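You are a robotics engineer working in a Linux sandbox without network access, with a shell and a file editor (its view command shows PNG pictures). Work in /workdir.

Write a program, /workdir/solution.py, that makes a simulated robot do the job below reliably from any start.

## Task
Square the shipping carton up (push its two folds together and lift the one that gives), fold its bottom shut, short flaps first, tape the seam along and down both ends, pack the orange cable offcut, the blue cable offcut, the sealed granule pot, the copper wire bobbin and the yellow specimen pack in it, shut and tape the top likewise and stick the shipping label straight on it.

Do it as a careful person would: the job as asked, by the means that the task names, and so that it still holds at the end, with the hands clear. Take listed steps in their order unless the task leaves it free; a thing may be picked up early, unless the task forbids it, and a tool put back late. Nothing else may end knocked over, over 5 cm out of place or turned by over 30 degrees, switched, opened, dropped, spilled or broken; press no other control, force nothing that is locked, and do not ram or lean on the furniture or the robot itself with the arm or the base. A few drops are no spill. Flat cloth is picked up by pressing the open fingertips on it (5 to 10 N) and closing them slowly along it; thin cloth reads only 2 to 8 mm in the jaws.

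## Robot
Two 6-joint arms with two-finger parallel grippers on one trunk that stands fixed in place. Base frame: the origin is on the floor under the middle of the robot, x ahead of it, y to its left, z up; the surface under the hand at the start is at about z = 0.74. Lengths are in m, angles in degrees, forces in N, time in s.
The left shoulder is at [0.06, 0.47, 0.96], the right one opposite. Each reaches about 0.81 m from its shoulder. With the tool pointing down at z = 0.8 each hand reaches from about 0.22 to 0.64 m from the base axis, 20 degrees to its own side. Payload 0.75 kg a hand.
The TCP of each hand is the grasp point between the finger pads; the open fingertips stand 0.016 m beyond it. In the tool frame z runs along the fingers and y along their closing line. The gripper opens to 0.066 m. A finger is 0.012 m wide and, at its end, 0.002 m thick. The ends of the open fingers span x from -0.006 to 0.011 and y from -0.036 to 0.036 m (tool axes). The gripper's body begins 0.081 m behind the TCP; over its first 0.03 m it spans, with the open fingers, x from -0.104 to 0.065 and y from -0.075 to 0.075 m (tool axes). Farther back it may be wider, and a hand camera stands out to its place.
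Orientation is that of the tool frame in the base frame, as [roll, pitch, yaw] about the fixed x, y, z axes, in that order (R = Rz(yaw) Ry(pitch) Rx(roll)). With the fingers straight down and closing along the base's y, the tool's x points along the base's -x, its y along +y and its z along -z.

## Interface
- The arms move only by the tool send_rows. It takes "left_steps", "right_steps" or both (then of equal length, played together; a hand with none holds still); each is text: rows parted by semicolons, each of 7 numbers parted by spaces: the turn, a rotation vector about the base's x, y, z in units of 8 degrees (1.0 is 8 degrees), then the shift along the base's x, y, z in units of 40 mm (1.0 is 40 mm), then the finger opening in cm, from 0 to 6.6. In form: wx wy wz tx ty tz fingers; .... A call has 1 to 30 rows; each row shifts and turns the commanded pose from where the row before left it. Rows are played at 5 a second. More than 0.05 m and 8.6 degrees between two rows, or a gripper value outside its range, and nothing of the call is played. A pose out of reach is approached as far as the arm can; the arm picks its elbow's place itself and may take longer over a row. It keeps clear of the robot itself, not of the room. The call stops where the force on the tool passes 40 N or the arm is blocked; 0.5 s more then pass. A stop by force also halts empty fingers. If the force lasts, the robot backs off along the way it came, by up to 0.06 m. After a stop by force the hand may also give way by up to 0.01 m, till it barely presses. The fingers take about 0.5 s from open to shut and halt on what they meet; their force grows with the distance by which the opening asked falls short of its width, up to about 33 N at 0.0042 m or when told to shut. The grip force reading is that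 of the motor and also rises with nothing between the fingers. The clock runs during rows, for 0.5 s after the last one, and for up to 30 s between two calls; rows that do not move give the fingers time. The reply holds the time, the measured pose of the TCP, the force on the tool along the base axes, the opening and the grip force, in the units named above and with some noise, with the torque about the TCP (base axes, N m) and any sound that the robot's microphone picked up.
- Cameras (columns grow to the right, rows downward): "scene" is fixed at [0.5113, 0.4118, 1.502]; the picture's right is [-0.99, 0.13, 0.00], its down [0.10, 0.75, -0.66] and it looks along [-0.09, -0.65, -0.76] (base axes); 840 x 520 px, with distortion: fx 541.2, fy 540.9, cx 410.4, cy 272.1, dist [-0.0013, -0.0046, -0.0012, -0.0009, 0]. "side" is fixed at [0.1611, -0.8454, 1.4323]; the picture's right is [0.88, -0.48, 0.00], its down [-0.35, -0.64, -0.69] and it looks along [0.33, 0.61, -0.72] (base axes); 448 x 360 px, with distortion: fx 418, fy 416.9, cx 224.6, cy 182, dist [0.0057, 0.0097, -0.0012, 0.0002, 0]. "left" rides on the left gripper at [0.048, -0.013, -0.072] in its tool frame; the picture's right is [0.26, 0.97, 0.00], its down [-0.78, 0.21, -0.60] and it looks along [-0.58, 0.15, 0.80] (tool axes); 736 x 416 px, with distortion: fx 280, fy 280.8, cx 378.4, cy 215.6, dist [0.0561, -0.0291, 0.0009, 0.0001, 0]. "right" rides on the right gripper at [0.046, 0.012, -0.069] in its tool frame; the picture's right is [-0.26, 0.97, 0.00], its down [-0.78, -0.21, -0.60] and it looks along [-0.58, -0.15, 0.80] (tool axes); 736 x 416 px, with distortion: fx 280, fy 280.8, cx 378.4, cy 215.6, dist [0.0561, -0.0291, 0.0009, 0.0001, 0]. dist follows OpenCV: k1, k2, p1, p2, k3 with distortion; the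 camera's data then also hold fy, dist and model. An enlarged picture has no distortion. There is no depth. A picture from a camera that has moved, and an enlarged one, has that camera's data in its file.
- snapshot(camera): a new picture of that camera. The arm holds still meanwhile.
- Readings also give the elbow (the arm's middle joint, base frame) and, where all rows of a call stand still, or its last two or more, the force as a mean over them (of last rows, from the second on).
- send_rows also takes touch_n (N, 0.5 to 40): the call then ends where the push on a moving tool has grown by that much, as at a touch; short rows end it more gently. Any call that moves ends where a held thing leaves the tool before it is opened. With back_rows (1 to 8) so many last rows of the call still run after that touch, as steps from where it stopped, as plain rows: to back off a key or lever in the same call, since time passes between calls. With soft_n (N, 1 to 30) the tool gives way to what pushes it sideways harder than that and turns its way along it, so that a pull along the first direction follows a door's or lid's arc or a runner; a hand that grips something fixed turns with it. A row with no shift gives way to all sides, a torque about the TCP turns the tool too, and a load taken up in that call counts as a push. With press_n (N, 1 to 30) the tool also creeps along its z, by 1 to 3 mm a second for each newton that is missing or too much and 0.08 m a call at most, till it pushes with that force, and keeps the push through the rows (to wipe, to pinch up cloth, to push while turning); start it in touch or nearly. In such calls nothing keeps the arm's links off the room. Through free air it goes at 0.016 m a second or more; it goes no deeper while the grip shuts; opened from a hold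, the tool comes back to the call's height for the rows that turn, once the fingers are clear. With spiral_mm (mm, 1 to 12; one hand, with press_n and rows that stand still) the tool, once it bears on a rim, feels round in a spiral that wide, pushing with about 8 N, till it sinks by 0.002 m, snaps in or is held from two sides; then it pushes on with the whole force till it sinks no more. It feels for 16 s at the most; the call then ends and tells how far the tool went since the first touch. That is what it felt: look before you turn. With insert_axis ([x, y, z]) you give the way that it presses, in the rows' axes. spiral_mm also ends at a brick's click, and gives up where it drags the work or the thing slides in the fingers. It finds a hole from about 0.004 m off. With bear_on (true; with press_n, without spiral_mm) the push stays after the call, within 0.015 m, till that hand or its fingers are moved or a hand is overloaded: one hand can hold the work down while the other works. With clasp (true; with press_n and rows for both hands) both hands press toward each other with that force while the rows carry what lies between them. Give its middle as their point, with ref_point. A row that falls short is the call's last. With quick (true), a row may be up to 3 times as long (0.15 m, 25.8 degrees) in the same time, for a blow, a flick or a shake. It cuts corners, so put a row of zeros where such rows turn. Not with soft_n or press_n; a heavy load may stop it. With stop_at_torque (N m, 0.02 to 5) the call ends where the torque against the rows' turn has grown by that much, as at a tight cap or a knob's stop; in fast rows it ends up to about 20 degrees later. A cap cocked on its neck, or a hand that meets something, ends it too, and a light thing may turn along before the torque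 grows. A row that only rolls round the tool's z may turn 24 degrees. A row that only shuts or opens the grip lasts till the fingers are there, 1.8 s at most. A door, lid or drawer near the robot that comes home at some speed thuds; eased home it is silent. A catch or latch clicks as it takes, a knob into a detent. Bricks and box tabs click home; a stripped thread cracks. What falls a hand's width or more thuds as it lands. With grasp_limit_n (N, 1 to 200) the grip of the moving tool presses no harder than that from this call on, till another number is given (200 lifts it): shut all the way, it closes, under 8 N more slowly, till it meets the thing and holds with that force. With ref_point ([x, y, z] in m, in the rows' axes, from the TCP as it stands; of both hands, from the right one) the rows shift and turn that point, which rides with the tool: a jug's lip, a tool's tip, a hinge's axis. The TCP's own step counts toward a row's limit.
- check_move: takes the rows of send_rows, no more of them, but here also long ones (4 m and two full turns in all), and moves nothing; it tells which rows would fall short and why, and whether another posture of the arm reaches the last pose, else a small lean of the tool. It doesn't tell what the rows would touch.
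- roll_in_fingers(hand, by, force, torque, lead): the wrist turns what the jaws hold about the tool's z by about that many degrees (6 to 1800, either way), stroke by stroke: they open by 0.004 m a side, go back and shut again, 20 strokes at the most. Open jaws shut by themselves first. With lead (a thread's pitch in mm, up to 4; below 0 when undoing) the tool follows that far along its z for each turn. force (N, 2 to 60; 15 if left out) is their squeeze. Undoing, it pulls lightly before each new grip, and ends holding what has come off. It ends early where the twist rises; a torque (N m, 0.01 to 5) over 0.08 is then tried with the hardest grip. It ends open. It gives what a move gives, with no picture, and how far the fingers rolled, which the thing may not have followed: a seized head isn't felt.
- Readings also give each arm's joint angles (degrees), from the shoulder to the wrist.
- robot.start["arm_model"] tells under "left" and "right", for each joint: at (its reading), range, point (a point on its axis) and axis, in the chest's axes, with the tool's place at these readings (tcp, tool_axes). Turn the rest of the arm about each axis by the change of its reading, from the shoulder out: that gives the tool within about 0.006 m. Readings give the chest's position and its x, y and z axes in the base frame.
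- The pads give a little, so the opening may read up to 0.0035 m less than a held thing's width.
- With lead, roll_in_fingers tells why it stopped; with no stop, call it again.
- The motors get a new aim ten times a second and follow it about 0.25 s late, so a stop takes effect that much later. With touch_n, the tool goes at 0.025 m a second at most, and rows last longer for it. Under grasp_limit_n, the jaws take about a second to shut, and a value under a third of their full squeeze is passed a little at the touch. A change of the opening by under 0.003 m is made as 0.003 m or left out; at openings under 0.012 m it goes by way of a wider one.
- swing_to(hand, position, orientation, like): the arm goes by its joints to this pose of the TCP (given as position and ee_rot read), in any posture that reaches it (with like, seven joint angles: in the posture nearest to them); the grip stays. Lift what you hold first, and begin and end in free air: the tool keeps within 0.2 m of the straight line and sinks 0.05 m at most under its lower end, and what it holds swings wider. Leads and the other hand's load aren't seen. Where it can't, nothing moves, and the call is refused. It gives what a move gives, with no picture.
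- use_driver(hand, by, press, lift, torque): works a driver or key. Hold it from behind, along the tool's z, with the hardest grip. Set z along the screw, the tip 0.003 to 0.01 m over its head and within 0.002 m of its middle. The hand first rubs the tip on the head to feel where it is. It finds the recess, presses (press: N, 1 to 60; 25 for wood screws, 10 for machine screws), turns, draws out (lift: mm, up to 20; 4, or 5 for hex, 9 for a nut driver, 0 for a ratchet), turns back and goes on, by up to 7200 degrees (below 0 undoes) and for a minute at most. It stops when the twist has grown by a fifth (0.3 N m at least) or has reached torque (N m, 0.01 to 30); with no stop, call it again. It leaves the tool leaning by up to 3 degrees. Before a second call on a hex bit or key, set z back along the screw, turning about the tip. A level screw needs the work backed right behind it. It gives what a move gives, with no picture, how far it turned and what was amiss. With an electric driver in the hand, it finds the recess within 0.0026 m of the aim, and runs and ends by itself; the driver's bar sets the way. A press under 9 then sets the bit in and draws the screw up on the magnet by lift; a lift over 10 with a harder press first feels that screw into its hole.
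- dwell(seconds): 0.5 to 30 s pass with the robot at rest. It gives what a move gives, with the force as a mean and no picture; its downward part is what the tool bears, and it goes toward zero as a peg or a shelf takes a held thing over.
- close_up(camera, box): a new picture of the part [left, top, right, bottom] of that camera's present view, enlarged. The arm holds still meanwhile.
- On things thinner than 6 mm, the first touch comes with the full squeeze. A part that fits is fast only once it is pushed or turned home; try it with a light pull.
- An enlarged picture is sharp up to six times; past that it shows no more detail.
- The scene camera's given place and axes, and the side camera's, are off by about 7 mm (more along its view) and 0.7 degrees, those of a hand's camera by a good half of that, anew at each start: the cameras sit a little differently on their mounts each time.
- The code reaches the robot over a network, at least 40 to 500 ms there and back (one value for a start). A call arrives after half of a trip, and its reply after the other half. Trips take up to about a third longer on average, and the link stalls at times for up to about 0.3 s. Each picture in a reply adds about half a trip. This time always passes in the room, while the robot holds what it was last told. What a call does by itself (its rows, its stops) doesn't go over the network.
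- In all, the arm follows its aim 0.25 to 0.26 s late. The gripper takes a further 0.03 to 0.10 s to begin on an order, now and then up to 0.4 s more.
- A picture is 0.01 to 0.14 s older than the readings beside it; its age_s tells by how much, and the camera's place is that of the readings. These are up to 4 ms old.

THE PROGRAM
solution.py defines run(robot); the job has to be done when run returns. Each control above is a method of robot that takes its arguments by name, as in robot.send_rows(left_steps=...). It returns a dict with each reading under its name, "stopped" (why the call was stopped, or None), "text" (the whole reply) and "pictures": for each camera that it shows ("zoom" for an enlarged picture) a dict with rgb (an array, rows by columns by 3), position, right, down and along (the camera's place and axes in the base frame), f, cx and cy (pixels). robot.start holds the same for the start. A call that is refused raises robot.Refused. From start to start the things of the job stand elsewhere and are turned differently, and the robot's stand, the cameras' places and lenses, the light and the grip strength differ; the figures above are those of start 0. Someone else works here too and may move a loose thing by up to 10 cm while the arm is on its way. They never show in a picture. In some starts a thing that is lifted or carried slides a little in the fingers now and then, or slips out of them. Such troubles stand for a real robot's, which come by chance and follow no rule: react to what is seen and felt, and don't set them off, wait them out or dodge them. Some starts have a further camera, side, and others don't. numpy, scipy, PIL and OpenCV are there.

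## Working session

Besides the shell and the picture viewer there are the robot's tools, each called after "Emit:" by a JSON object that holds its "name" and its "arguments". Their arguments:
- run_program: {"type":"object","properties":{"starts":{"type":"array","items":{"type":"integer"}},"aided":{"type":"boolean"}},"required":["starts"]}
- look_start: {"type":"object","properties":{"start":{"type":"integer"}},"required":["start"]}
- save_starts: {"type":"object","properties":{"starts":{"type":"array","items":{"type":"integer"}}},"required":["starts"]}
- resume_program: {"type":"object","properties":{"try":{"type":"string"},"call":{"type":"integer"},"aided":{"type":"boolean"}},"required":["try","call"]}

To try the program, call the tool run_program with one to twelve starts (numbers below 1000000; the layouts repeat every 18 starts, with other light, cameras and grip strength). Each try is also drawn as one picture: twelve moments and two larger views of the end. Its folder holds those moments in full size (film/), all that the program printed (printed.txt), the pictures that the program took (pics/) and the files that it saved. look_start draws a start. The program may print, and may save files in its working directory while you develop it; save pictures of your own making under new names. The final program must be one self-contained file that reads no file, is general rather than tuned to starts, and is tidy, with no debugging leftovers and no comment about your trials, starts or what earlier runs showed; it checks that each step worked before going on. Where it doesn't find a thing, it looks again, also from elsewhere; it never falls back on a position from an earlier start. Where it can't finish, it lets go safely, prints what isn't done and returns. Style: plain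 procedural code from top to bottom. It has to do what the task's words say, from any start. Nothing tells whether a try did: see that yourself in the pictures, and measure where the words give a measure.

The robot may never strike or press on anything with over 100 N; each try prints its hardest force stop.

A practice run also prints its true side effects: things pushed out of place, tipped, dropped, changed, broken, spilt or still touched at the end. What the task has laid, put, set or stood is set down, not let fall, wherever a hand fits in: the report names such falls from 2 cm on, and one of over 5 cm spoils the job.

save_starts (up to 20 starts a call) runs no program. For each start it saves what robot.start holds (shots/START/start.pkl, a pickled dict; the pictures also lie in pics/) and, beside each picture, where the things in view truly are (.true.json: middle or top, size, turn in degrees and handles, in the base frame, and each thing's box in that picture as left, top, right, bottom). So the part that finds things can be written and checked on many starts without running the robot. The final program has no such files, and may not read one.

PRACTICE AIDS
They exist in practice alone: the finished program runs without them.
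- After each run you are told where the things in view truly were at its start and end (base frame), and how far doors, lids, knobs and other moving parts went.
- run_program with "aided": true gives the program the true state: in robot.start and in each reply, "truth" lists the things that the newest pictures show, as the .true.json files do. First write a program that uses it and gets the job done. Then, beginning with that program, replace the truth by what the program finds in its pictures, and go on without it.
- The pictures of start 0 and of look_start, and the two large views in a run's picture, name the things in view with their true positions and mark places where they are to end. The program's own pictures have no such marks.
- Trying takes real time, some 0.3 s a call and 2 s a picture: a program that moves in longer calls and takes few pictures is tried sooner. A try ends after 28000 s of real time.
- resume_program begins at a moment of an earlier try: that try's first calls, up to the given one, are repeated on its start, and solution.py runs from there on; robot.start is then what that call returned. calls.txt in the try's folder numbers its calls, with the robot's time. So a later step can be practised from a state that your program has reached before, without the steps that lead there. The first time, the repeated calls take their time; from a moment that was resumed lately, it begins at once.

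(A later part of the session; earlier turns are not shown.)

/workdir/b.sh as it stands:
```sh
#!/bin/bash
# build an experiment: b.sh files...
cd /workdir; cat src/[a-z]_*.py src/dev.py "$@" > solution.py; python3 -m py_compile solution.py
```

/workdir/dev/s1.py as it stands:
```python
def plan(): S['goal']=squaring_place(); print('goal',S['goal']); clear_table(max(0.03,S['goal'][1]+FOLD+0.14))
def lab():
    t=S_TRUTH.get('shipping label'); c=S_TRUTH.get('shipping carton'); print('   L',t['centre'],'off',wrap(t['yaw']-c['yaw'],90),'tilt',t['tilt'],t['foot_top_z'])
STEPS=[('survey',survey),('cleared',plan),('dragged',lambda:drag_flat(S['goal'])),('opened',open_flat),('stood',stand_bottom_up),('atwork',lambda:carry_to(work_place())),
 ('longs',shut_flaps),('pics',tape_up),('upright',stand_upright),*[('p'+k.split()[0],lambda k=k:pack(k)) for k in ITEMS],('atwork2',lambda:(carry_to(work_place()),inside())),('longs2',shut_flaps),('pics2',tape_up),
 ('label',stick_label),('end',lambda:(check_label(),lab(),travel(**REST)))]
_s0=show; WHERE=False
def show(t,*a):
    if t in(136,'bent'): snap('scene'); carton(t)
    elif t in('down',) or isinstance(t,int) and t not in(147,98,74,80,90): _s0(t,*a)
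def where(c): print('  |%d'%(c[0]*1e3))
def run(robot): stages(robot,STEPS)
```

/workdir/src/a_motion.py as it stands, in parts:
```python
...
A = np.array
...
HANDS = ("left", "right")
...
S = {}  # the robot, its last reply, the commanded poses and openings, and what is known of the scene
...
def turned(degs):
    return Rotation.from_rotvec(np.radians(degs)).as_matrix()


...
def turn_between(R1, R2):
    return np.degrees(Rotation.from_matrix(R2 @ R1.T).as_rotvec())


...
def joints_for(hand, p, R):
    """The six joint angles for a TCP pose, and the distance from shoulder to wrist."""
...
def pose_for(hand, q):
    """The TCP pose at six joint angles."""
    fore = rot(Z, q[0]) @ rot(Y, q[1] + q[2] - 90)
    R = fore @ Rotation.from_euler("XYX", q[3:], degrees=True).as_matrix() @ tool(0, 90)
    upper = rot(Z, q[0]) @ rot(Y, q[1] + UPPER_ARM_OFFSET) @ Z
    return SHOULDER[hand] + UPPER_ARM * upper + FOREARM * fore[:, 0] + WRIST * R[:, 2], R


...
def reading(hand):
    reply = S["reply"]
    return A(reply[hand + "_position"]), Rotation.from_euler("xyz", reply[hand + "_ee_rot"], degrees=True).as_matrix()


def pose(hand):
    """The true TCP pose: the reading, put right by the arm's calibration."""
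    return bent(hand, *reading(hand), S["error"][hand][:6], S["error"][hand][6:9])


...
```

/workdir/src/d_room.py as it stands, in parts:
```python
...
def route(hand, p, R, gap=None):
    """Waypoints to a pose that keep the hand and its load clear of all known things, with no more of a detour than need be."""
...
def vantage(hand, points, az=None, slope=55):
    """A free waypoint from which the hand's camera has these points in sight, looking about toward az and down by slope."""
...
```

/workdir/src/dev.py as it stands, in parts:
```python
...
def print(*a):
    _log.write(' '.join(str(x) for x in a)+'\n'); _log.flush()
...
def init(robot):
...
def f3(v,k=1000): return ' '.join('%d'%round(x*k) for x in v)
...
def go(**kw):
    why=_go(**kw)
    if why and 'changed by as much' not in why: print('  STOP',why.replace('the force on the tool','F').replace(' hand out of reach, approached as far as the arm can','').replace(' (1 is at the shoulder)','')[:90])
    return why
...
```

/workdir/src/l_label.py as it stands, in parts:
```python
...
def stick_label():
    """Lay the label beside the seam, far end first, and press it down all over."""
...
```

```bash
cd /workdir; cat src/dev.py dev/gun2.py dev/marks.sh dev/lg.sh dev/pp.py dev/ed.py; nproc; free -g
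```

```text
# ================================================================ DEV ONLY
import glob, pickle, copy, time, traceback
np.set_printoptions(precision=4, suppress=True, linewidth=200)
_log=open('log.txt','w'); _hist={}
def print(*a):
    _log.write(' '.join(str(x) for x in a)+'\n'); _log.flush()
def _key(): r=S['reply']; return (r['time_s'],tuple(r['left_position']),tuple(r['right_position']))
class _R:
    def __init__(s,r): s._r=r; s.start=r.start; s.Refused=r.Refused
    def __getattr__(s,n):
        f=getattr(s._r,n)
        def g(**k):
            r=f(**k); m=re.search(r'heard: .*',r.get('text',''))
            if m: print("    ~",m.group(0)[7:90].strip())
            return r
        return g
def init(robot):
    begin(_R(robot))
    if robot.start['time_s']>0:
        best=(9,None,None); k=_key()
        for f in sorted(glob.glob('/workdir/runs/*/state2.pkl')):
            for kk,v in pickle.load(open(f,'rb')).items():
                d=abs(kk[0]-k[0])*0.001+np.abs(A(kk[1])-k[1]).max()+np.abs(A(kk[2])-k[2]).max()
                if d<=best[0]: best=(d,f,v)
        S.update(best[2])
        S.setdefault('packed',[])
        print('resumed',best[1][14:-11],'%.4f'%best[0],S.get('stage'))
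def mark(tag=''):
    S['reply']=S['robot'].dwell(seconds=0.5); S['stage']=tag
    _hist[_key()]=copy.deepcopy({k:v for k,v in S.items() if k not in('robot','reply')}); pickle.dump(_hist,open('state2.pkl','wb')); print('MARK',tag,'t=',S['reply']['time_s'])
def f3(v,k=1000): return ' '.join('%d'%round(x*k) for x in v)
def show(tag,hs=HANDS,q=False):
    r=S['reply']
    print(' ',tag,*[f"{h[0]}({f3(fingertips(h))}) e({f3(pose(h)[0]-S['aim'][h][0])}) F({f3(r[h+'_contact_force'],1)})"+(f" q({f3(np.delete(r[h+'_joint angles'],2),1)})" if q else '') for h in ([hs] if isinstance(hs,str) else hs)])
_go=go
def go(**kw):
    why=_go(**kw)
    if why and 'changed by as much' not in why: print('  STOP',why.replace('the force on the tool','F').replace(' hand out of reach, approached as far as the arm can','').replace(' (1 is at the shoulder)','')[:90])
    return why
def truth(name):
    for t in S['reply'].get('truth',[]):
        if t['name']==name: return t
def snap(cam='scene'):
    S['reply']={**S['reply'],**S['robot'].snapshot(camera=cam)}; return S['reply']['pictures'][cam]
def carton(tag=''):
    o={}
    for t in S['reply'].get('truth',[]):
        n=t['name'].replace('shipping carton','').strip()
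        if 'carton' in t['name'] and 'now' in t:
            k=''.join(w[0] for w in n.split()); v=t['now']
            if k=='bw': v=180-v
            if k[1]=='w': k='W'
            o[k[:2]]='%s=%.0f'%(k[:2],v)
        elif t['name']=='shipping carton': o['A']="C(%s) yaw%d"%(f3(t['centre']),t['yaw'])
        elif n=='inside top' and t['centre'][2]>0.84: o['B']='M(%s)'%f3(t['centre'])
    print('   T',tag,' '.join(o[k] for k in sorted(o,key=lambda k:k[::-1]) if not o[k].endswith(('=0','=-0','=1','=-1'))))
def wall():
    for t in S['reply'].get('truth',[]):
        if t['name'].endswith(('left wall','right wall')): return t['now']
        if t['name'].endswith('back wall'): return 180-t['now']
def cframe():
    if truth('shipping carton') is None: snap('scene')
    if truth('shipping carton') is None: snap('side')
    t=truth('shipping carton'); c=A(t['centre']); c[2]=TABLE; a=t['yaw']; return c,a,heading(a),heading(a+90)
def zoomat(cam,P,half):
    if cam in HANDS or 'cam'+cam not in S: S['cam'+cam]={k:A(v) for k,v in snap(cam).items() if k!='rgb'}
    p=S['cam'+cam]; d=A(P)-p['position']; z=d@p['along']; c=A([p['f']*(d@p['right'])/z+p['cx'],p['f']*(d@p['down'])/z+p['cy']]); r=half*p['f']/np.linalg.norm(d)
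    S['reply']={**S['reply'],**S['robot'].close_up(camera=cam,box=[int(b) for b in(max(0,c[0]-r*1.6),max(0,c[1]-r),c[0]+r*1.6,c[1]+r)])}
def chk(h,w,tag=''):
    q,D=joints_for(h,w[0],w[1]); print('  ik',tag,h[0],'D=%.3f'%D,f3(q,1),'' if reaches(h,w[0],w[1]) else 'NO')

_looks=[]; _look=look; S_TRUTH={}
def look(camera):
    r=S['robot'].snapshot(camera=camera); v=view_of(camera,r['pictures'][camera])
    for t in r.get('truth',[]): S_TRUTH[t['name']]=t
    S['reply']={**S['reply'],'truth':r.get('truth',[])}
    _looks.append(dict(camera=camera,at=np.round(v['given'][0],4),reply={k:x for k,x in S['reply'].items() if k not in('pictures','text')},tag=S.get('tag',''),error=dict(S['error']),grey=dict(S['grey']),extra=copy.deepcopy({k:S[k] for k in('box','gun','flat') if k in S})))
    pickle.dump(_looks,open('looks.pkl','wb')); return v

def wrapf(name,after=None):
    f=globals()[name]
    def g(*a,**k):
        S['tag']=name if name!='survey' else 'survey'; t=time.process_time(); r=f(*a,**k)
        if after: after(a,r)
        return r
    globals()[name]=g
def _box(a,r): print('  BOX',S['stance'],f3(S['box'][:2]),f3(S['box'][2:],1),'agree %.2f'%S['agreement']); carton()
def _flat(a,r):
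    t=S_TRUTH.get('shipping carton'); print('  FLAT',f3(S['at']['flat'][:2]),'%.1f'%S['at']['flat'][2],'true',f3((A(t['centre'])+0.085*heading(t['yaw']))[:2]) if t else '',t and t['yaw'])
def _surv(a,r): print('  edge %.3f'%S['edge'],'leaflet',S['at'].get('leaflet'))
wrapf('see_carton',_box); wrapf('see_flat',_flat); wrapf('survey',_surv); wrapf('search',lambda a,r:print('  searched',a[0]))
wrapf('take',lambda a,r:print('  [%d] take'%S['reply']['time_s'],a[0],a[1][:10],r,'tilt %d'%np.degrees(np.arccos(min(1,-a[2][2,2]))),'gap %.1f'%(opening(a[0])*1e3)))
wrapf('set_down',lambda a,r:print('  set',a[0],f3(a[2][:2]),'%d'%a[2][2],r)); wrapf('move_item')
wrapf('touch',lambda a,r:r and print('    touched',a[0],f3(fingertips(a[0])),'F',f3(S['reply'][a[0]+'_contact_force'],1)))
def stages(robot,steps):
    init(robot); names=[n for n,_ in steps]; first=names.index(S['stage'])+1 if S.get('stage') in names else 0
    for n,f in steps[first:]:
        try: f()
        except Failed as e: print('FAILED',n,e); snap('scene'); return
        except Exception: print('CRASH',traceback.format_exc()[-700:]); return
        mark(n)
def true_gun():
    for cam in('side','left','scene','right'):
        if truth('red tape gun') is None: snap(cam)
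    t=truth('red tape gun'); p,R=pose('right'); R=R@rot(Z,180)
    h=R.T@(A(t['handles'][0])-p); d=R.T@(A(t['centre'])-A(t['handles'][0]))
    a=np.degrees(np.arctan2(d[2],-d[0])); s=np.degrees(np.arcsin(d[1]/np.linalg.norm(d)))-10.3
    o,G=gun_in_hand(A([a,s,0,0,0])); return np.r_[a,s,G.T@(o-rot(Z,180)@h)]
WHERE=True
def where(cmd):
    c,a,e,n=carton_axes(); Q=rot(Z,a); p,R=pose('right'); h,G=gun_in_hand(S['gun']); top=at_height(c,carton_top())
    txt='  cmd %d %d %d | est %s F %s'%(cmd[0]*1e3,cmd[1]*1e3,cmd[2],f3((p+R@(h+G@ROLLER)-top)@Q),f3(A(S['reply']['right_contact_force'])@Q,1))
    if WHERE and 'truth' in S['robot'].start:
        x=true_gun(); h,G=gun_in_hand(x); t=truth('shipping carton')
        if t is None: snap('scene'); t=truth('shipping carton')
        a=t['yaw']; Q=rot(Z,a); tc=A(t['centre']); tc=tc+Q[:,1]*0.0865*np.sign((c-tc)@Q[:,1]); u=R@G[:,0]
        txt+=' | true %s phi %d a %d tw %d box %s %d'%(f3((p+R@(h+G@ROLLER)-at_height(tc,top[2]))@Q),np.degrees(np.arctan2(-u@heading(a),-u[2])),x[0],x[1],f3(tc[:2]),a)
    print(txt)
def mark2(t): pass
def tape_pics():
    c,a,e,n=carton_axes(); top=at_height(c,carton_top()); S['tag']='tape'
    look_from('left',*vantage('left',around(top-e*0.1,0.06)+Z*(top[2]-TABLE-0.04),a,35)); look_from('right',*vantage('right',around(top+e*0.1,0.06)+Z*(top[2]-TABLE-0.04),a+180,35))
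DBG=False
def dbg(way,lag,sq):
    if DBG: snap('scene'); t=truth('shipping carton inside top'); print('   c',f3(way[0][:3]),f3(way[0][3:],1),'lag %d sq %d'%(lag*1e3,sq*1e3),t and (f3(t['centre']),t['yaw'],t.get('tilt')))
def inside():
    c,a,e,n=carton_axes(); S['tag']='inside'; look_from('right',*vantage('right',around(c,0.09),-90 if abs(a+90)<20 else a,82))
    print('   IN',*['%s(%s)'%(k.split()[-1][:3],f3(A(t['centre']-c-Z*TABLE)@rot(Z,a))) for k in ITEMS for t in [truth(k)] if t and np.linalg.norm((t['centre']-c)[:2])<0.14]); carton()
#!/bin/bash
# marks.sh run-dir...: call numbers of the marks
for d in "$@"; do python3 - "$d" <<'P'
import sys,re,glob
d=glob.glob('/workdir/runs/'+sys.argv[1]+'*')[0]
calls=[l for l in open(d+'/calls.txt') if 'dwell' in l]
o=[]
for l in open(d+'/log.txt'):
    if l.startswith('MARK'):
        t=float(l.split()[-1]); c=min(calls,key=lambda c:min(abs(float(x)-t) for x in re.findall(r'[\d.]+',c)[1:2])); o.append(l.split()[1]+'='+re.findall(r'\d+',c)[0])
print(d.split('/')[-1],*o)
P
done
#!/bin/bash
for d in "$@"; do for f in /workdir/runs/$d*/log.txt; do echo "== $(basename $(dirname $f))"; sed -n "/${FROM:-.}/,\$p" $f | tr '\n' '~' | sed 's/~   T/ T/g; s/  */ /g' | tr '~' '\n' | cut -c1-${W:-220}; done; done
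import sys; exec(open('dev/vt.py').read())
V=[v for v in loadrun(sys.argv[1]) if sys.argv[2] in v['tag']]
print([os.path.basename(v['file']) for v in V])
cv2.imwrite('/tmp/a.png',np.hstack([cv2.imread(v['file'])[::-1,::-1][100:,100:650] for v in V[:2]]))
def sub(f,a,b):
    f='/workdir/src/'+f if '/' not in f else f
    s=open(f).read(); assert s.count(a)==1,(f,s.count(a),a); open(f,'w').write(s.replace(a,b))
def between(f,a,b,new):
    f='/workdir/src/'+f if '/' not in f else f
    s=open(f).read(); i=s.index(a); j=s.index(b,i) if b else len(s); open(f,'w').write(s[:i]+new+s[j:])
2
               total        used        free      shared  buff/cache   available
Mem:               3           0           3           0           0           3
Swap:              0           0           0
```

```bash
cd /workdir; ./b.sh dev/gun2.py dev/s1.py && echo ok
```

```text
ok
```

Emit:
{"name": "resume_program", "arguments": {"try": "073_start25", "call": 623, "aided": true}}

```text
start 25: the program ran to its end; ended at 1477 s after 35 calls; force stops 0; side effects: none; picture: runs/076_start25/film.png
truly, at the start (base frame, m): shipping carton middle [0.439, -0.29, 0.742], turned -89.0 degrees; orange cable offcut middle [0.369, 0.113, 0.754], turned -89.0 degrees; shipping carton inside top [0.395, -0.291, 0.828], turned -89.0 degrees; blue cable offcut middle [0.449, -0.012, 0.752], turned -10.0 degrees; sealed granule pot middle [0.495, 0.064, 0.76], turned 109.0 degrees; copper wire bobbin middle [0.409, -0.092, 0.758], turned 73.0 degrees; yellow specimen pack middle [0.644, 0.076, 0.754], turned 4.0 degrees; shipping label middle [0.599, -0.072, 0.815], turned -92.0 degrees; spindle tube middle [0.55, 0.7, 0.788], turned -90.0 degrees; drum stave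 middle [0.511, 0.783, 0.792], turned 180.0 degrees; shipping carton left bottom flap middle [0.349, -0.256, 0.749], turned to 0.0 degrees (shut 90.0, open 0.0); drum stave middle [0.553, 0.783, 0.792], turned 180.0 degrees; shipping carton front bottom flap middle [0.345, -0.291, 0.742], turned to 0.0 degrees (shut 90.0, open 0.0); shipping carton left wall middle [0.439, -0.255, 0.749], turned to 2.0 degrees (shut 90.0, open 0.0); drum stave middle [0.595, 0.783, 0.792], turned 180.0 degrees; shipping carton left top flap middle [0.529, -0.254, 0.749], turned to 0.0 degrees (shut 90.0, open 0.0)
truly, at the end (base frame, m): shipping carton middle [0.453, -0.107, 0.792], turned -49.0 degrees; shipping label middle [0.417, -0.138, 0.845], turned -139.0 degrees; shipping carton left top flap middle [0.338, -0.106, 0.839], turned to 90.1 degrees (shut 90.0, open 0.0); shipping carton front top flap middle [0.421, -0.136, 0.843], turned to 90.3 degrees (shut 90.0, open 0.0); shipping carton back top flap middle [0.358, -0.196, 0.843], turned to 89.9 degrees (shut 90.0, open 0.0); shipping carton right top flap middle [0.44, -0.226, 0.838], turned to 91.4 degrees (shut 90.0, open 0.0); shipping carton back wall middle [0.325, -0.225, 0.792], turned to 91.4 degrees (shut 90.0, open 0.0)
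truly, parts that move: shipping carton left bottom flap turns from 90 (shut) to 0 (open) degrees: 0 at the start, 0 to 0 on the way, 0 at the end; shipping carton front bottom flap turns from 90 (shut) to 0 (open) degrees: 0 at the start, 0 to 0 on the way, 0 at the end; shipping carton left wall turns from 90 (shut) to 0 (open) degrees: 2 at the start, 2 to 88.6 on the way, 88.6 at the end; shipping carton left top flap turns from 90 (shut) to 0 (open) degrees: 0 at the start, 0 to 90.3 on the way, 90.1 at the end; shipping carton right top flap turns from 90 (shut) to 0 (open) degrees: 91.4 at the start, 91.4 to 91.4 on the way, 91.4 at the end; shipping carton right wall turns from 90 (shut) to 0 (open) degrees: 88.6 at the start, 88.6 to 88.6 on the way, 88.6 at the end; shipping carton back top flap turns from 90 (shut) to 0 (open) degrees: 90.1 at the start, 89.9 to 90.1 on the way, 89.9 at the end; shipping carton front top flap turns from 90 (shut) to 0 (open) degrees: 90.3 at the start, 90.3 to 90.3 on the way, 90.3 at the end
```

```bash
cd /workdir; cat runs/076_start25/log.txt; ls runs/076_start25 runs/076_start25/film; cat runs/076_start25/printed.txt | head
```

```text
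resumed 073_start25 0.0006 pics2
  held (-63, 90) -2 3 [ 1.6918 35.6782 18.2196] [[52 76]]
MARK label t= 1458.1
  STOP left: row 27 (row 27: the arm is stretched; short by 0.004 m and 5.0 degrees)
  BOX upright 386 -167 -49 4 91 93 93 90 agree 0.56
   T  C(453 -107 792) yaw-49 W=89 bt=90 ft=90 lt=90 rt=91
  label [  0.415   -0.1361 -48.635 ] [  0.4174  -0.1398 -49.0655]
   L [0.417, -0.138, 0.845] off 0.0 tilt 0 [0.844, 0.845]
  STOP stopped in row 11 (left hand): the arm was blocked; the commanded pose is now the measured
MARK end t= 1476.5
runs/076_start25:
calls.txt
film
film.png
log.txt
looks.pkl
pics
printed.txt
solution.py
state2.pkl

runs/076_start25/film:
00_1371s.png
01_1371s.png
02_1371s.png
03_1443s.png
04_1443s.png
05_1443s.png
06_1443s.png
07_1443s.png
08_1443s.png
09_1477s.png
10_1477s.png
11_1477s.png
```

View /workdir/runs/076_start25/film.png

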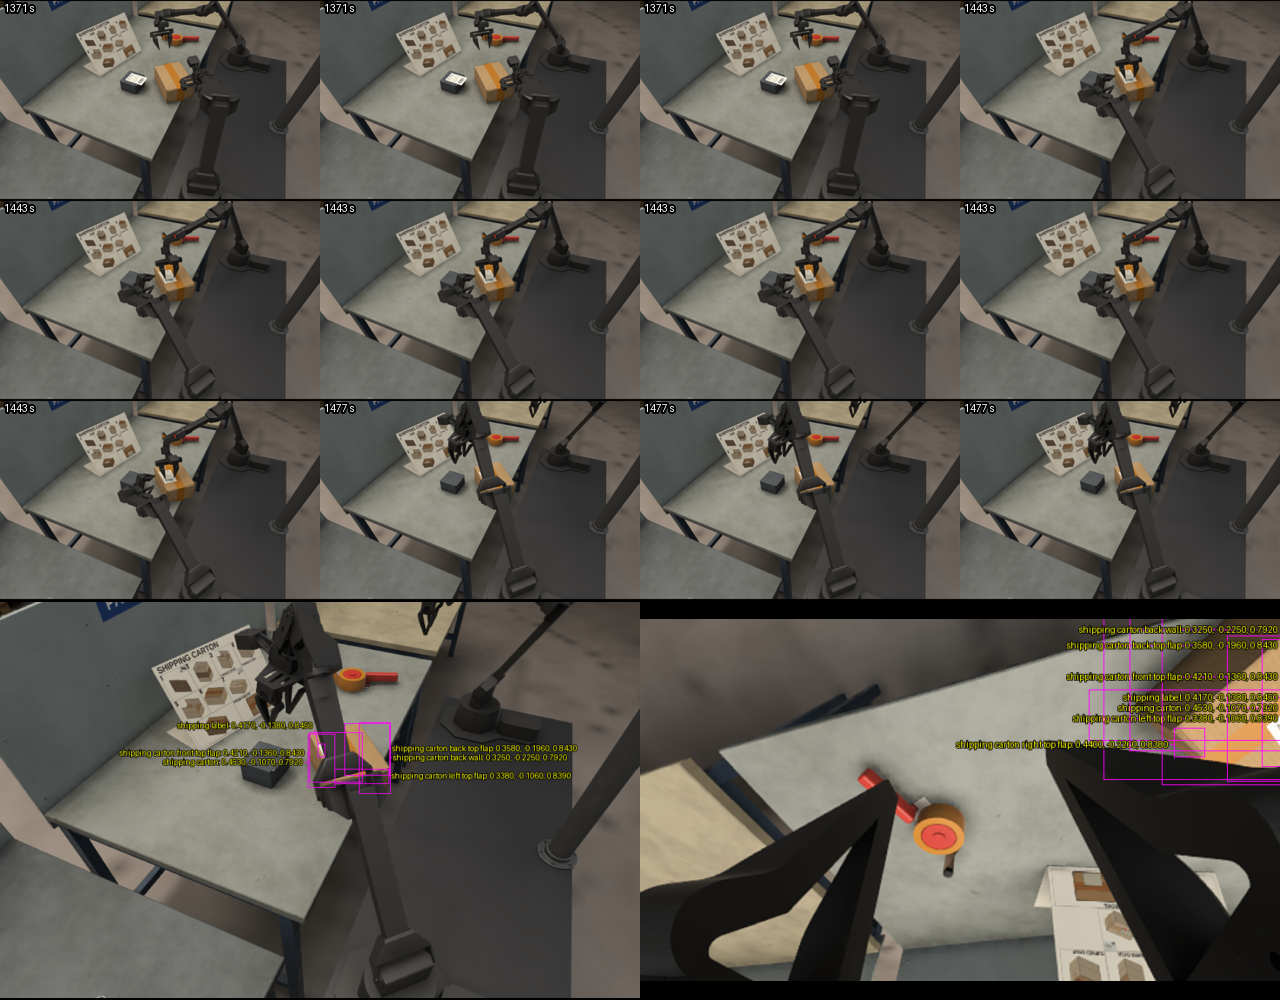

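```bash
cd /workdir; tail -14 runs/076_start25/calls.txt | cut -c1-330; python3 - <<'P'
import pickle,numpy as np
L=pickle.load(open('runs/076_start25/looks.pkl','rb'))
for l in L: print(l['camera'],l['tag'],l['reply']['time_s'],l['reply']['left_position'],l['reply']['left_joint angles'],l['reply']['left_elbow'])
P
```

```text
645 1438.0 s send_rows
646 1443.3 s send_rows
647 1450.2 s send_rows
648 1455.9 s send_rows
649 1456.9 s send_rows
650 1458.1 s dwell
651 1464.3 s send_rows
652 1468.8 s send_rows
653 1469.0 s snapshot
654 1469.3 s snapshot
655 1471.7 s send_rows
656 1471.9 s snapshot
657 1475.4 s send_rows
658 1476.5 s dwell
left tape 1380.9 [0.5205, 0.0312, 0.9213] [43.4, 40.2, 0.0, 60.9, 0.9, 48.1, -1.4] [0.2341, 0.3061, 1.1509]
right tape 1407.3 [0.4065, -0.0826, 0.924] [41.0, 58.9, 0.0, 53.4, 89.4, 71.2, 159.8] [0.277, 0.2808, 1.0641]
left see_carton 1468.8 [0.364, -0.0226, 0.9859] [56.5, 61.1, 0.0, 3.0, 5.6, 110.8, -16.5] [0.221, 0.227, 1.0531]
right see_carton 1468.8 [0.364, -0.0226, 0.9859] [56.5, 61.1, 0.0, 3.0, 5.6, 110.8, -16.5] [0.221, 0.227, 1.0531]
right see_carton 1471.7 [0.3641, -0.0224, 0.9866] [56.5, 61.0, 0.0, 3.0, 5.5, 110.8, -16.5] [0.221, 0.227, 1.0531]
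```

View /workdir/runs/076_start25/film/11_1477s.png

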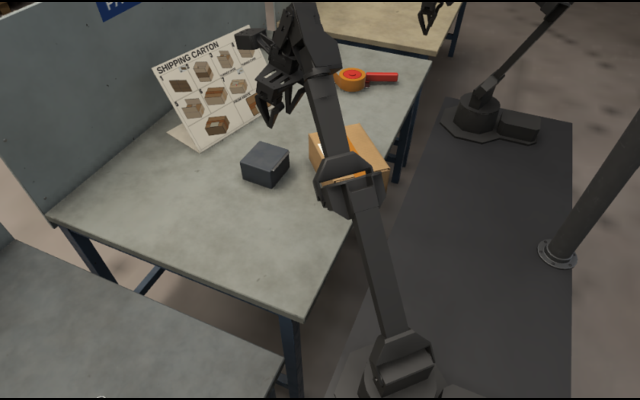

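```bash
cd /workdir; cat > dev/e40.py <<'P'
def run(robot):
    init(robot)
    g={h: vantage(h, S["clouds"]["carton"], {"left": -75, "right": 80}[h], 50) for h in HANDS}
    print('now',joints_for('left',*pose('left')),'goal',g['left'][0],joints_for('left',*g['left'][:2]))
    for k in range(2):
        ways={h: route(h,*g[h]) for h in HANDS}
        for w in ways['left']: print('  ',f3(w[0]),f3(joints_for('left',*w[:2])[0],1),'%.3f'%joints_for('left',*w[:2])[1])
        print(go(**ways)); print(S['reply']['text'])
    print(S['error'])
P
./b.sh dev/e40.py
```

```text
(no output)
```

Emit:
{"name": "resume_program", "arguments": {"try": "076_start25", "call": 650, "aided": true}}

```text
start 25: the program ran to its end; ended at 1469 s after 2 calls; force stops 0; side effects: none; picture: runs/077_start25/film.png
truly, at the start (base frame, m): shipping carton middle [0.439, -0.29, 0.742], turned -89.0 degrees; orange cable offcut middle [0.369, 0.113, 0.754], turned -89.0 degrees; shipping carton inside top [0.395, -0.291, 0.828], turned -89.0 degrees; blue cable offcut middle [0.449, -0.012, 0.752], turned -10.0 degrees; sealed granule pot middle [0.495, 0.064, 0.76], turned 109.0 degrees; copper wire bobbin middle [0.409, -0.092, 0.758], turned 73.0 degrees; yellow specimen pack middle [0.644, 0.076, 0.754], turned 4.0 degrees; shipping label middle [0.599, -0.072, 0.815], turned -92.0 degrees; spindle tube middle [0.55, 0.7, 0.788], turned -90.0 degrees; drum stave middle [0.511, 0.783, 0.792], turned 180.0 degrees; shipping carton left bottom flap middle [0.349, -0.256, 0.749], turned to 0.0 degrees (shut 90.0, open 0.0); drum stave middle [0.553, 0.783, 0.792], turned 180.0 degrees; shipping carton front bottom flap middle [0.345, -0.291, 0.742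], turned to 0.0 degrees (shut 90.0, open 0.0); shipping carton left wall middle [0.439, -0.255, 0.749], turned to 2.0 degrees (shut 90.0, open 0.0); drum stave middle [0.595, 0.783, 0.792], turned 180.0 degrees; shipping carton left top flap middle [0.529, -0.254, 0.749], turned to 0.0 degrees (shut 90.0, open 0.0)
truly, at the end (base frame, m): shipping carton middle [0.453, -0.107, 0.792], turned -49.0 degrees; shipping label middle [0.417, -0.138, 0.845], turned -139.0 degrees; shipping carton left top flap middle [0.338, -0.106, 0.839], turned to 90.1 degrees (shut 90.0, open 0.0); shipping carton front top flap middle [0.421, -0.136, 0.843], turned to 90.3 degrees (shut 90.0, open 0.0); shipping carton left wall middle [0.309, -0.074, 0.792], turned to 88.6 degrees (shut 90.0, open 0.0); shipping carton back top flap middle [0.358, -0.196, 0.843], turned to 89.9 degrees (shut 90.0, open 0.0); shipping carton right top flap middle [0.44, -0.226, 0.838], turned to 91.4 degrees (shut 90.0, open 0.0); shipping carton back wall middle [0.325, -0.225, 0.792], turned to 91.4 degrees (shut 90.0, open 0.0); shipping carton right wall middle [0.469, -0.258, 0.792], turned to 88.6 degrees (shut 90.0, open 0.0); label feeder middle [0.625, -0.074, 0.777], turned -92.0 degrees
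truly, parts that move: shipping carton left bottom flap turns from 90 (shut) to 0 (open) degrees: 0 at the start, 0 to 0 on the way, 0 at the end; shipping carton front bottom flap turns from 90 (shut) to 0 (open) degrees: 0 at the start, 0 to 0 on the way, 0 at the end; shipping carton left wall turns from 90 (shut) to 0 (open) degrees: 2 at the start, 2 to 88.6 on the way, 88.6 at the end; shipping carton left top flap turns from 90 (shut) to 0 (open) degrees: 0 at the start, 0 to 90.3 on the way, 90.1 at the end; shipping carton right top flap turns from 90 (shut) to 0 (open) degrees: 91.4 at the start, 91.4 to 91.4 on the way, 91.4 at the end; shipping carton right wall turns from 90 (shut) to 0 (open) degrees: 88.6 at the start, 88.6 to 88.6 on the way, 88.6 at the end; shipping carton back top flap turns from 90 (shut) to 0 (open) degrees: 90.1 at the start, 89.9 to 90.1 on the way, 89.9 at the end; shipping carton front top flap turns from 90 (shut) to 0 (open) degrees: 90.3 at the start, 90.3 to 90.3 on the way, 90.3 at the end
```

```bash
cd /workdir; cut -c1-260 runs/077_start25/log.txt
```

```text
resumed 076_start25 0.0004 label
now (array([ -31.1163,   55.514 ,   63.2837,  -86.8558,   79.7165, -151.6801]), np.float64(0.5443477220819304)) goal [ 0.3586 -0.0185  0.9985] (array([-57.0742,  36.923 ,  47.6824,  -4.3115,  82.0715,  18.0219]), np.float64(0.5753928533125442))
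   441 5 906 -32 56 60 -82 81 -145 0.552
   437 4 910 -32 56 57 -78 82 -139 0.557
   433 2 914 -33 56 55 -74 83 -132 0.563
   429 1 919 -34 56 52 -70 84 -125 0.568
   425 0 923 -34 55 49 -66 85 -118 0.573
   422 -1 928 -35 55 47 -63 87 -111 0.577
   418 -2 932 -36 55 44 -59 88 -104 0.581
   414 -3 937 -37 55 42 -55 89 -96 0.584
   410 -4 941 -38 54 40 -52 90 -89 0.587
   406 -5 945 -39 54 38 -48 91 -81 0.589
   402 -6 950 -40 53 37 -45 92 -73 0.591
   398 -8 954 -42 52 36 -41 92 -64 0.592
   394 -9 959 -43 52 35 -38 93 -56 0.593
   390 -10 963 -44 50 35 -34 93 -47 0.593
   386 -11 968 -46 49 36 -30 92 -39 0.592
   382 -12 972 -47 47 37 -27 92 -30 0.591
   378 -13 976 -49 46 38 -23 91 -22 0.590
   374 -14 981 -50 44 39 -19 89 -13 0.588
   370 -15 985 -52 42 41 -16 88 -5 0.585
   367 -16 990 -54 40 43 -12 86 3 0.582
   363 -17 994 -55 39 45 -8 84 11 0.579
   359 -19 998 -57 37 48 -4 82 18 0.575
  STOP left: row 27 (row 27: the arm is stretched; short by 0.004 m and 5.0 degrees)
left hand out of reach, approached as far as the arm can: row 27 (row 27: the arm is stretched; short by 0.004 m and 5.0 degrees)
time_s: 1464.5
left_position: [0.3958, -0.0022, 0.9748]
left_ee_rot: [-158.8, -29.6, -177.0]
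left_contact_force: [0.0, 0.2, -0.7]
left_moment: [0.19, 0.18, -0.14]
left_finger_gap: 0.066
left_grip_force: 0.0
left_joint angles: [43.0, 61.6, 0.0, 11.6, 37.6, 107.0, 62.8]
left_elbow: [0.2739, 0.271, 1.05]
left hand out of reach, approached as far as the arm can: row 27 (row 27: the arm is stretched; short by 0.004 m and 5.0 degrees)
right_position: [0.3758, -0.3563, 1.0632]
right_ee_rot: [-177.1, 21.2, -96.9]
right_contact_force: [7.9, 1.4, 2.8]
right_moment: [-0.03, -0.04, 0.03]
right_finger_gap: 0.0656
right_grip_force: 0.1
right_joint angles: [8.3, -11.1, 0.0, 104.2, 19.9, 78.8, -76.8]
right_elbow: [0.0609, -0.4701, 1.266]
left joints allow a turn about the tool's z of: [240.0, -110.0]
right joints allow a turn about the tool's z of: [250.0, -90.0]
chest position: [-0.0001, 0.0001, 0.96]
chest axes: [[1.0, 0.0, 0.0], [0.0, 1.0, 0.0], [0.0, 0.0, 1.0]]
   392 -12 976 -44 60 15 -35 104 -55 0.606
   389 -16 978 -46 57 18 -32 102 -48 0.605
   385 -10 982 -46 50 30 -29 96 -38 0.598
   382 -11 984 -48 48 33 -26 94 -31 0.595
   378 -12 986 -49 46 35 -23 93 -24 0.592
   375 -13 988 -50 44 38 -20 91 -17 0.590
   372 -14 990 -51 43 40 -17 89 -10 0.587
   369 -15 992 -53 41 42 -14 87 -3 0.585
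   365 -16 994 -54 40 44 -11 86 4 0.582
   362 -17 996 -56 38 46 -7 84 11 0.579
   359 -19 998 -57 37 48 -4 82 18 0.575
None
time_s: 1469.0
left_position: [0.3648, -0.0225, 0.9919]
left_ee_rot: [-175.7, 7.4, 105.8]
left_contact_force: [10.8, -16.1, 3.2]
left_moment: [-0.13, -0.06, -0.03]
left_finger_gap: 0.066
left_grip_force: 0.1
left_joint angles: [56.0, 60.5, 0.0, 3.0, 6.8, 110.7, -15.8]
left_elbow: [0.2221, 0.2291, 1.0559]
right_position: [0.3752, -0.3567, 1.0631]
right_ee_rot: [-177.1, 21.2, -97.0]
right_contact_force: [6.2, 0.6, 1.2]
right_moment: [-0.07, -0.06, 0.03]
right_finger_gap: 0.0656
right_grip_force: 0.0
right_joint angles: [8.3, -11.2, 0.0, 104.4, 19.9, 78.8, -76.8]
right_elbow: [0.0601, -0.4699, 1.2661]
left joints allow a turn about the tool's z of: [150.0, -190.0]
right joints allow a turn about the tool's z of: [250.0, -90.0]
chest position: [-0.0001, 0.0001, 0.96]
chest axes: [[1.0, 0.0, 0.0], [0.0, 1.0, 0.0], [0.0, 0.0, 1.0]]
{'left': array([ 0.0156,  0.0418,  0.2123, -1.0634, -0.9765,  0.559 , -0.0006, -0.0008, -0.0001,  0.0048, -0.0019,  0.0146, -0.219 ,  0.2333, -0.0528]), 'right': array([-0.162 ,  0.1078, -0.1679,  0.5416,  1.91  ,  2.5837,  0.0006,  0.0008, -0.0016, -0.0012, -
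```

```bash
cd /workdir; cat > dev/e40.py <<'P'
def run(robot):
    init(robot)
    print(robot.start.get('arm_model',{}).get('left'))
    g={h: vantage(h, S["clouds"]["carton"], {"left": -75, "right": 80}[h], 50) for h in HANDS}
    def sh(t): print(t,f3(pose('left')[0]),'e',f3(pose('left')[0]-S['aim']['left'][0]),f3(turn_between(S['aim']['left'][1],pose('left')[1]),10),'| cmd-read',f3(S['command']['left'][0]-reading('left')[0]),f3(turn_between(reading('left')[1],S['command']['left'][1]),10),S['reply']['left_joint angles'],f3(joints_for('left',*reading('left'))[0],10))
    sh('start')
    way=route('left',*g['left'])
    for k in range(0,14,2):
        print(go(left=way[k:k+2])); sh(k)
P
./b.sh dev/e40.py
```

```text
(no output)
```

Emit:
{"name": "resume_program", "arguments": {"try": "076_start25", "call": 650}}

```text
start 25: the program ran to its end; ended at 1469 s after 7 calls; force stops 0; side effects: none; picture: runs/078_start25/film.png
truly, at the start (base frame, m): shipping carton middle [0.439, -0.29, 0.742], turned -89.0 degrees; orange cable offcut middle [0.369, 0.113, 0.754], turned -89.0 degrees; shipping carton inside top [0.395, -0.291, 0.828], turned -89.0 degrees; blue cable offcut middle [0.449, -0.012, 0.752], turned -10.0 degrees; sealed granule pot middle [0.495, 0.064, 0.76], turned 109.0 degrees; copper wire bobbin middle [0.409, -0.092, 0.758], turned 73.0 degrees; yellow specimen pack middle [0.644, 0.076, 0.754], turned 4.0 degrees; shipping label middle [0.599, -0.072, 0.815], turned -92.0 degrees; spindle tube middle [0.55, 0.7, 0.788], turned -90.0 degrees; drum stave middle [0.511, 0.783, 0.792], turned 180.0 degrees; shipping carton left bottom flap middle [0.349, -0.256, 0.749], turned to 0.0 degrees (shut 90.0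, open 0.0); drum stave middle [0.553, 0.783, 0.792], turned 180.0 degrees; shipping carton front bottom flap middle [0.345, -0.291, 0.742], turned to 0.0 degrees (shut 90.0, open 0.0); shipping carton left wall middle [0.439, -0.255, 0.749], turned to 2.0 degrees (shut 90.0, open 0.0); drum stave middle [0.595, 0.783, 0.792], turned 180.0 degrees; shipping carton left top flap middle [0.529, -0.254, 0.749], turned to 0.0 degrees (shut 90.0, open 0.0)
truly, at the end (base frame, m): shipping carton middle [0.453, -0.107, 0.792], turned -49.0 degrees; shipping label middle [0.417, -0.138, 0.845], turned -139.0 degrees; shipping carton front top flap middle [0.421, -0.136, 0.843], turned to 90.3 degrees (shut 90.0, open 0.0); shipping carton right top flap middle [0.44, -0.226, 0.838], turned to 91.4 degrees (shut 90.0, open 0.0); shipping carton back top flap middle [0.358, -0.196, 0.843], turned to 89.9 degrees (shut 90.0, open 0.0); shipping carton left top flap middle [0.338, -0.106, 0.839], turned to 90.1 degrees (shut 90.0, open 0.0); shipping carton right wall middle [0.469, -0.258, 0.792], turned to 88.6 degrees (shut 90.0, open 0.0); shipping carton back wall middle [0.325, -0.225, 0.792], turned to 91.4 degrees (shut 90.0, open 0.0); shipping carton left wall middle [0.309, -0.074, 0.792], turned to 88.6 degrees (shut 90.0, open 0.0); label feeder middle [0.625, -0.074, 0.777], turned -92.0 degrees
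truly, parts that move: shipping carton left bottom flap turns from 90 (shut) to 0 (open) degrees: 0 at the start, 0 to 0 on the way, 0 at the end; shipping carton front bottom flap turns from 90 (shut) to 0 (open) degrees: 0 at the start, 0 to 0 on the way, 0 at the end; shipping carton left wall turns from 90 (shut) to 0 (open) degrees: 2 at the start, 2 to 88.6 on the way, 88.6 at the end; shipping carton left top flap turns from 90 (shut) to 0 (open) degrees: 0 at the start, 0 to 90.1 on the way, 90.1 at the end; shipping carton front top flap turns from 90 (shut) to 0 (open) degrees: 90.3 at the start, 90.3 to 90.3 on the way, 90.3 at the end; shipping carton right top flap turns from 90 (shut) to 0 (open) degrees: 91.4 at the start, 91.4 to 91.4 on the way, 91.4 at the end; shipping carton back top flap turns from 90 (shut) to 0 (open) degrees: 89.9 at the start, 89.9 to 89.9 on the way, 89.9 at the end; shipping carton right wall turns from 90 (shut) to 0 (open) degrees: 88.6 at the start, 88.6 to 88.6 on the way, 88.6 at the end
```

```bash
cd /workdir; cut -c1-900 runs/078_start25/log.txt
```

```text
resumed 076_start25 0.0004 label
{'at': [-25.77, 3.95, 0.0, 101.51, -0.04, 76.76, -25.69], 'range': [[-175.0, 175.0], [-104.0, 70.0], [0.0, 0.0], [2.0, 178.0], [-175.0, 175.0], [-105.0, 126.0], [-175.0, 175.0]], 'point': [[0.06, 0.47, -0.0481], [0.06, 0.47, 0.0], [0.06, 0.47, 0.0], [0.1321, 0.5048, 0.2952], [0.3057, 0.5886, 0.2419], [0.3925, 0.6305, 0.2153], [0.3888, 0.6288, 0.1106]], 'axis': [[0.0, 0.0, -1.0], [-0.4348, 0.9005, 0.0], [0.0, 0.0, 0.0], [-0.4348, 0.9005, 0.0], [-0.868, -0.4191, 0.2664], [-0.4346, 0.9006, 0.0007], [0.0351, 0.0162, 0.9993]], 'slides': [False, False, False, False, False, False, False], 'tcp': [0.3856, 0.6273, 0.0157], 'tool_axes': [[-0.9994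, -0.0018, 0.0344], [-0.0023, 0.9999, -0.0161], [-0.0343, -0.0162, -0.9993]]}
start 446 8 910 e 1 2 9 -4 -1 2 | cmd-read -1 0 1 2 -3 -3 [31.0, 55.5, 0.0, 63.0, 85.7, 80.7, 152.2] -310 555 630 -857 808 -1523
None
0 439 3 921 e 1 -1 11 -12 -2 -2 | cmd-read -2 -1 4 2 -15 -4 [32.0, 55.5, 0.0, 56.4, 77.7, 83.4, 139.4] -321 556 563 -777 834 -1394
None
2 431 0 937 e 2 -1 18 -14 -4 -11 | cmd-read -2 -1 -3 4 -14 5 [33.3, 55.6, 0.0, 48.8, 69.7, 87.0, 126.7] -333 557 487 -696 870 -1269
None
4 424 -2 952 e 3 -1 24 -16 -6 -15 | cmd-read -4 0 -9 6 -11 8 [34.9, 55.8, 0.0, 41.1, 62.2, 90.7, 113.6] -349 559 410 -622 908 -1136
None
6 417 -5 967 e 3 -2 31 -15 -10 -19 | cmd-read -5 0 -15 4 -6 12 [36.8, 56.4, 0.0, 32.8, 54.9, 95.0, 100.1] -368 564 328 -549 949 -1002
None
8 409 -7 971 e 3 -2 25 -10 -4 -21 | cmd-read -5 1 -10 -1 -11 14 [39.0, 58.0, 0.0, 25.2, 48.2, 98.9, 85.3] -390 579 254 -481 988 -853
None
10 400 -8 987 e 2 0 33 -6 -9 -27 | cmd-read -3 0 -18 -6 -6 19 [41.6, 61.4, 0.0, 11.5, 41.6, 105.8, 72.2] -416 614 114 -415 1059 -723
  STOP left: row 3 (row 3: the arm is stretched; short by 0.005 m and 5.0 degrees)
left hand out of reach, approached as far as the arm can: row 3 (row 3: the arm is stretched; short by 0.005 m and 5.0 degrees)
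12 395 -7 981 e 0 0 0 0 0 0 | cmd-read 0 0 0 0 0 0 [43.0, 62.8, 0.0, 8.1, 37.9, 108.1, 63.8] -430 591 156 -372 1051 -614
```

```bash
cd /workdir; cat > dev/e41.py <<'P'
_go2=go; _rb=rebase; SH={'left':np.zeros(3),'right':np.zeros(3)}
def rebase(h):
    c=S['command'][h][0]; _rb(h); d=S['command'][h][0]-c; SH[h]=SH[h]+d
    if h=='left': print('   rebase',f3(d),'sum',f3(SH[h]))
def go(**kw):
    why=_go2(**kw)
    if kw.get('left'):
        h='left'; q=joints_for(h,*reading(h))[0]
        print(f3(pose(h)[0]),'e',f3(pose(h)[0]-S['aim'][h][0]),'q',f3(q,10),'slack',f3(S['slack'][h],100),'d',f3(joints_for(h,S['command'][h][0]-SH[h],S['command'][h][1])[0]-q,100))
    return why
def run(robot):
    init(robot); stick_label()
P
./b.sh dev/e41.py
```

```text
(no output)
```

Emit:
{"name": "resume_program", "arguments": {"try": "073_start25", "call": 623, "aided": true}}

```text
start 25: the program ran to its end; ended at 1457 s after 26 calls; force stops 0; side effects: none; picture: runs/079_start25/film.png
truly, at the start (base frame, m): shipping carton middle [0.439, -0.29, 0.742], turned -89.0 degrees; orange cable offcut middle [0.369, 0.113, 0.754], turned -89.0 degrees; shipping carton inside top [0.395, -0.291, 0.828], turned -89.0 degrees; blue cable offcut middle [0.449, -0.012, 0.752], turned -10.0 degrees; sealed granule pot middle [0.495, 0.064, 0.76], turned 109.0 degrees; copper wire bobbin middle [0.409, -0.092, 0.758], turned 73.0 degrees; yellow specimen pack middle [0.644, 0.076, 0.754], turned 4.0 degrees; shipping label middle [0.599, -0.072, 0.815], turned -92.0 degrees; spindle tube middle [0.55, 0.7, 0.788], turned -90.0 degrees; drum stave middle [0.511, 0.783, 0.792], turned 180.0 degrees; shipping carton left bottom flap middle [0.349,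 -0.256, 0.749], turned to 0.0 degrees (shut 90.0, open 0.0); drum stave middle [0.553, 0.783, 0.792], turned 180.0 degrees; shipping carton front bottom flap middle [0.345, -0.291, 0.742], turned to 0.0 degrees (shut 90.0, open 0.0); shipping carton left wall middle [0.439, -0.255, 0.749], turned to 2.0 degrees (shut 90.0, open 0.0); drum stave middle [0.595, 0.783, 0.792], turned 180.0 degrees; shipping carton left top flap middle [0.529, -0.254, 0.749], turned to 0.0 degrees (shut 90.0, open 0.0)
truly, at the end (base frame, m): shipping carton middle [0.453, -0.107, 0.792], turned -49.0 degrees; shipping label middle [0.415, -0.134, 0.845], turned -141.0 degrees; shipping carton front top flap middle [0.421, -0.136, 0.843], turned to 90.3 degrees (shut 90.0, open 0.0); shipping carton right top flap middle [0.44, -0.226, 0.838], turned to 91.4 degrees (shut 90.0, open 0.0); shipping carton back top flap middle [0.358, -0.196, 0.843], turned to 89.9 degrees (shut 90.0, open 0.0); shipping carton left top flap middle [0.338, -0.106, 0.839], turned to 90.1 degrees (shut 90.0, open 0.0); shipping carton right wall middle [0.469, -0.258, 0.792], turned to 88.6 degrees (shut 90.0, open 0.0); shipping carton left wall middle [0.309, -0.074, 0.792], turned to 88.6 degrees (shut 90.0, open 0.0); shipping carton back wall middle [0.325, -0.225, 0.792], turned to 91.4 degrees (shut 90.0, open 0.0); label feeder middle [0.625, -0.074, 0.777], turned -92.0 degrees
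truly, parts that move: shipping carton left bottom flap turns from 90 (shut) to 0 (open) degrees: 0 at the start, 0 to 0 on the way, 0 at the end; shipping carton front bottom flap turns from 90 (shut) to 0 (open) degrees: 0 at the start, 0 to 0 on the way, 0 at the end; shipping carton left wall turns from 90 (shut) to 0 (open) degrees: 2 at the start, 2 to 88.6 on the way, 88.6 at the end; shipping carton left top flap turns from 90 (shut) to 0 (open) degrees: 0 at the start, 0 to 90.3 on the way, 90.1 at the end; shipping carton right top flap turns from 90 (shut) to 0 (open) degrees: 91.4 at the start, 91.4 to 91.4 on the way, 91.4 at the end; shipping carton right wall turns from 90 (shut) to 0 (open) degrees: 88.6 at the start, 88.6 to 88.6 on the way, 88.6 at the end; shipping carton back top flap turns from 90 (shut) to 0 (open) degrees: 90.1 at the start, 89.9 to 90.1 on the way, 89.9 at the end; shipping carton front top flap turns from 90 (shut) to 0 (open) degrees: 90.3 at the start, 90.3 to 90.3 on the way, 90.3 at the end
```

```bash
cd /workdir; cut -c1-200 runs/079_start25/log.txt
```

```text
resumed 073_start25 0.0006 pics2
520 27 921 e -3 -1 -6 q -434 401 612 -11 476 17 slack 22 125 -48 -26 28 26 d 23 131 -168 86 124 5
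   rebase -3 -1 -6 sum -3 -1 -6
530 -3 829 e 0 2 4 q -358 565 788 -1304 469 -1236 slack -22 115 -48 -26 28 26 d -77 142 -26 -473 54 416
   rebase 0 2 4 sum -3 1 -2
   rebase 0 0 0 sum -3 1 -2
529 -4 823 e -2 1 -1 q -366 572 797 -1353 477 -1187 slack -22 115 48 -26 28 26 d -18 139 -77 -16 -31 -52
   rebase -2 1 -1 sum -5 2 -3
547 -43 816 e 1 -1 -3 q -388 642 653 -1324 414 -1250 slack -22 123 -48 26 -28 -26 d -4 88 -128 139 -94 -138
547 -43 817 e 1 -2 -2 q -388 642 653 -1326 414 -1245 slack -22 123 -48 26 -28 -26 d -1 88 -123 162 -103 -192
500 -41 913 e 4 -3 -6 q -422 450 830 -1355 379 -1236 slack -22 -114 48 26 -28 -26 d 0 -204 56 116 -20 -117
410 -84 923 e 4 -3 -3 q -411 582 550 -900 704 -1592 slack -22 131 -48 26 28 -26 d -11 73 -127 182 51 -102
   rebase 4 -3 -3 sum -1 -1 -7
  held (-63, 90) -1 3 [ 3.5887 22.7263 10.1011] [[65 87]]
   rebase 0 0 0 sum -1 -1 -7
417 -97 921 e 0 0 -1 q -413 667 375 -848 742 -1683 slack -22 138 -48 26 28 -26 d -11 53 -25 45 32 -38
   rebase 0 0 -1 sum -1 -1 -8
407 -83 866 e 2 1 4 q -408 674 473 -879 738 -1566 slack 22 -107 48 -26 -15 26 d 13 -158 72 -19 -9 -31
407 -80 867 e 2 4 -1 q -406 669 480 -875 742 -1568 slack 22 -134 48 26 -11 -26 d -10 -197 30 0 -36 -92
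427 -39 875 e 0 1 0 q -361 633 542 -868 782 -1535 slack 22 -131 48 26 28 26 d 26 -212 45 70 31 -90
426 -37 876 e 0 2 2 q -360 630 545 -865 785 -1536 slack 22 -131 48 26 28 26 d 16 -178 14 41 -2 -78
448 6 903 e 0 1 2 q -310 584 584 -844 830 -1541 slack 22 -130 48 26 28 -26 d 23 -201 41 62 3 -105
```

```bash
cd /workdir; cat > /tmp/t.py <<'P'
exec(open('src/a_motion.py').read())
np.set_printoptions(precision=2,suppress=True)
for q,d,w in (([-31.0,55.5,63.0,-85.7,80.7,-152.2],(-1,0,1),(2,-3,-3)),([-33.3,55.6,48.8,-69.7,87,-126.7],(-2,-1,-3),(4,-14,5)),([-36.8,56.4,32.8,-54.9,95,-100.1],(-5,0,-15),(4,-6,12)),([-39,58,25.2,-48.2,98.9,-85.3],(-5,1,-10),(-1,-11,14))):
    p,R=pose_for('left',A(q)); print(q,joints_for('left',p+A(d)/1e3,turned(A(w)/10)@R), joints_for('left',p,R)[1])
P
python3 /tmp/t.py
```

```text
[-31.0, 55.5, 63.0, -85.7, 80.7, -152.2] (array([ -31.06,   55.29,   62.99,  -85.29,   80.76, -152.26]), np.float64(0.5450178539973191)) 0.5450041623054926
[-33.3, 55.6, 48.8, -69.7, 87, -126.7] (array([ -33.63,   54.41,   51.  ,  -68.94,   85.29, -125.25]), np.float64(0.5696597851830433)) 0.5735172295844547
[-36.8, 56.4, 32.8, -54.9, 95, -100.1] (array([-37.21,  53.21,  41.45, -54.1 ,  90.36, -96.4 ]), np.float64(0.5848487215243051)) 0.595090410243544
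[-39, 58, 25.2, -48.2, 98.9, -85.3] (array([-39.35,  52.23,  37.94, -47.02,  92.31, -80.61]), np.float64(0.589401431429412)) 0.6012977492773647
```

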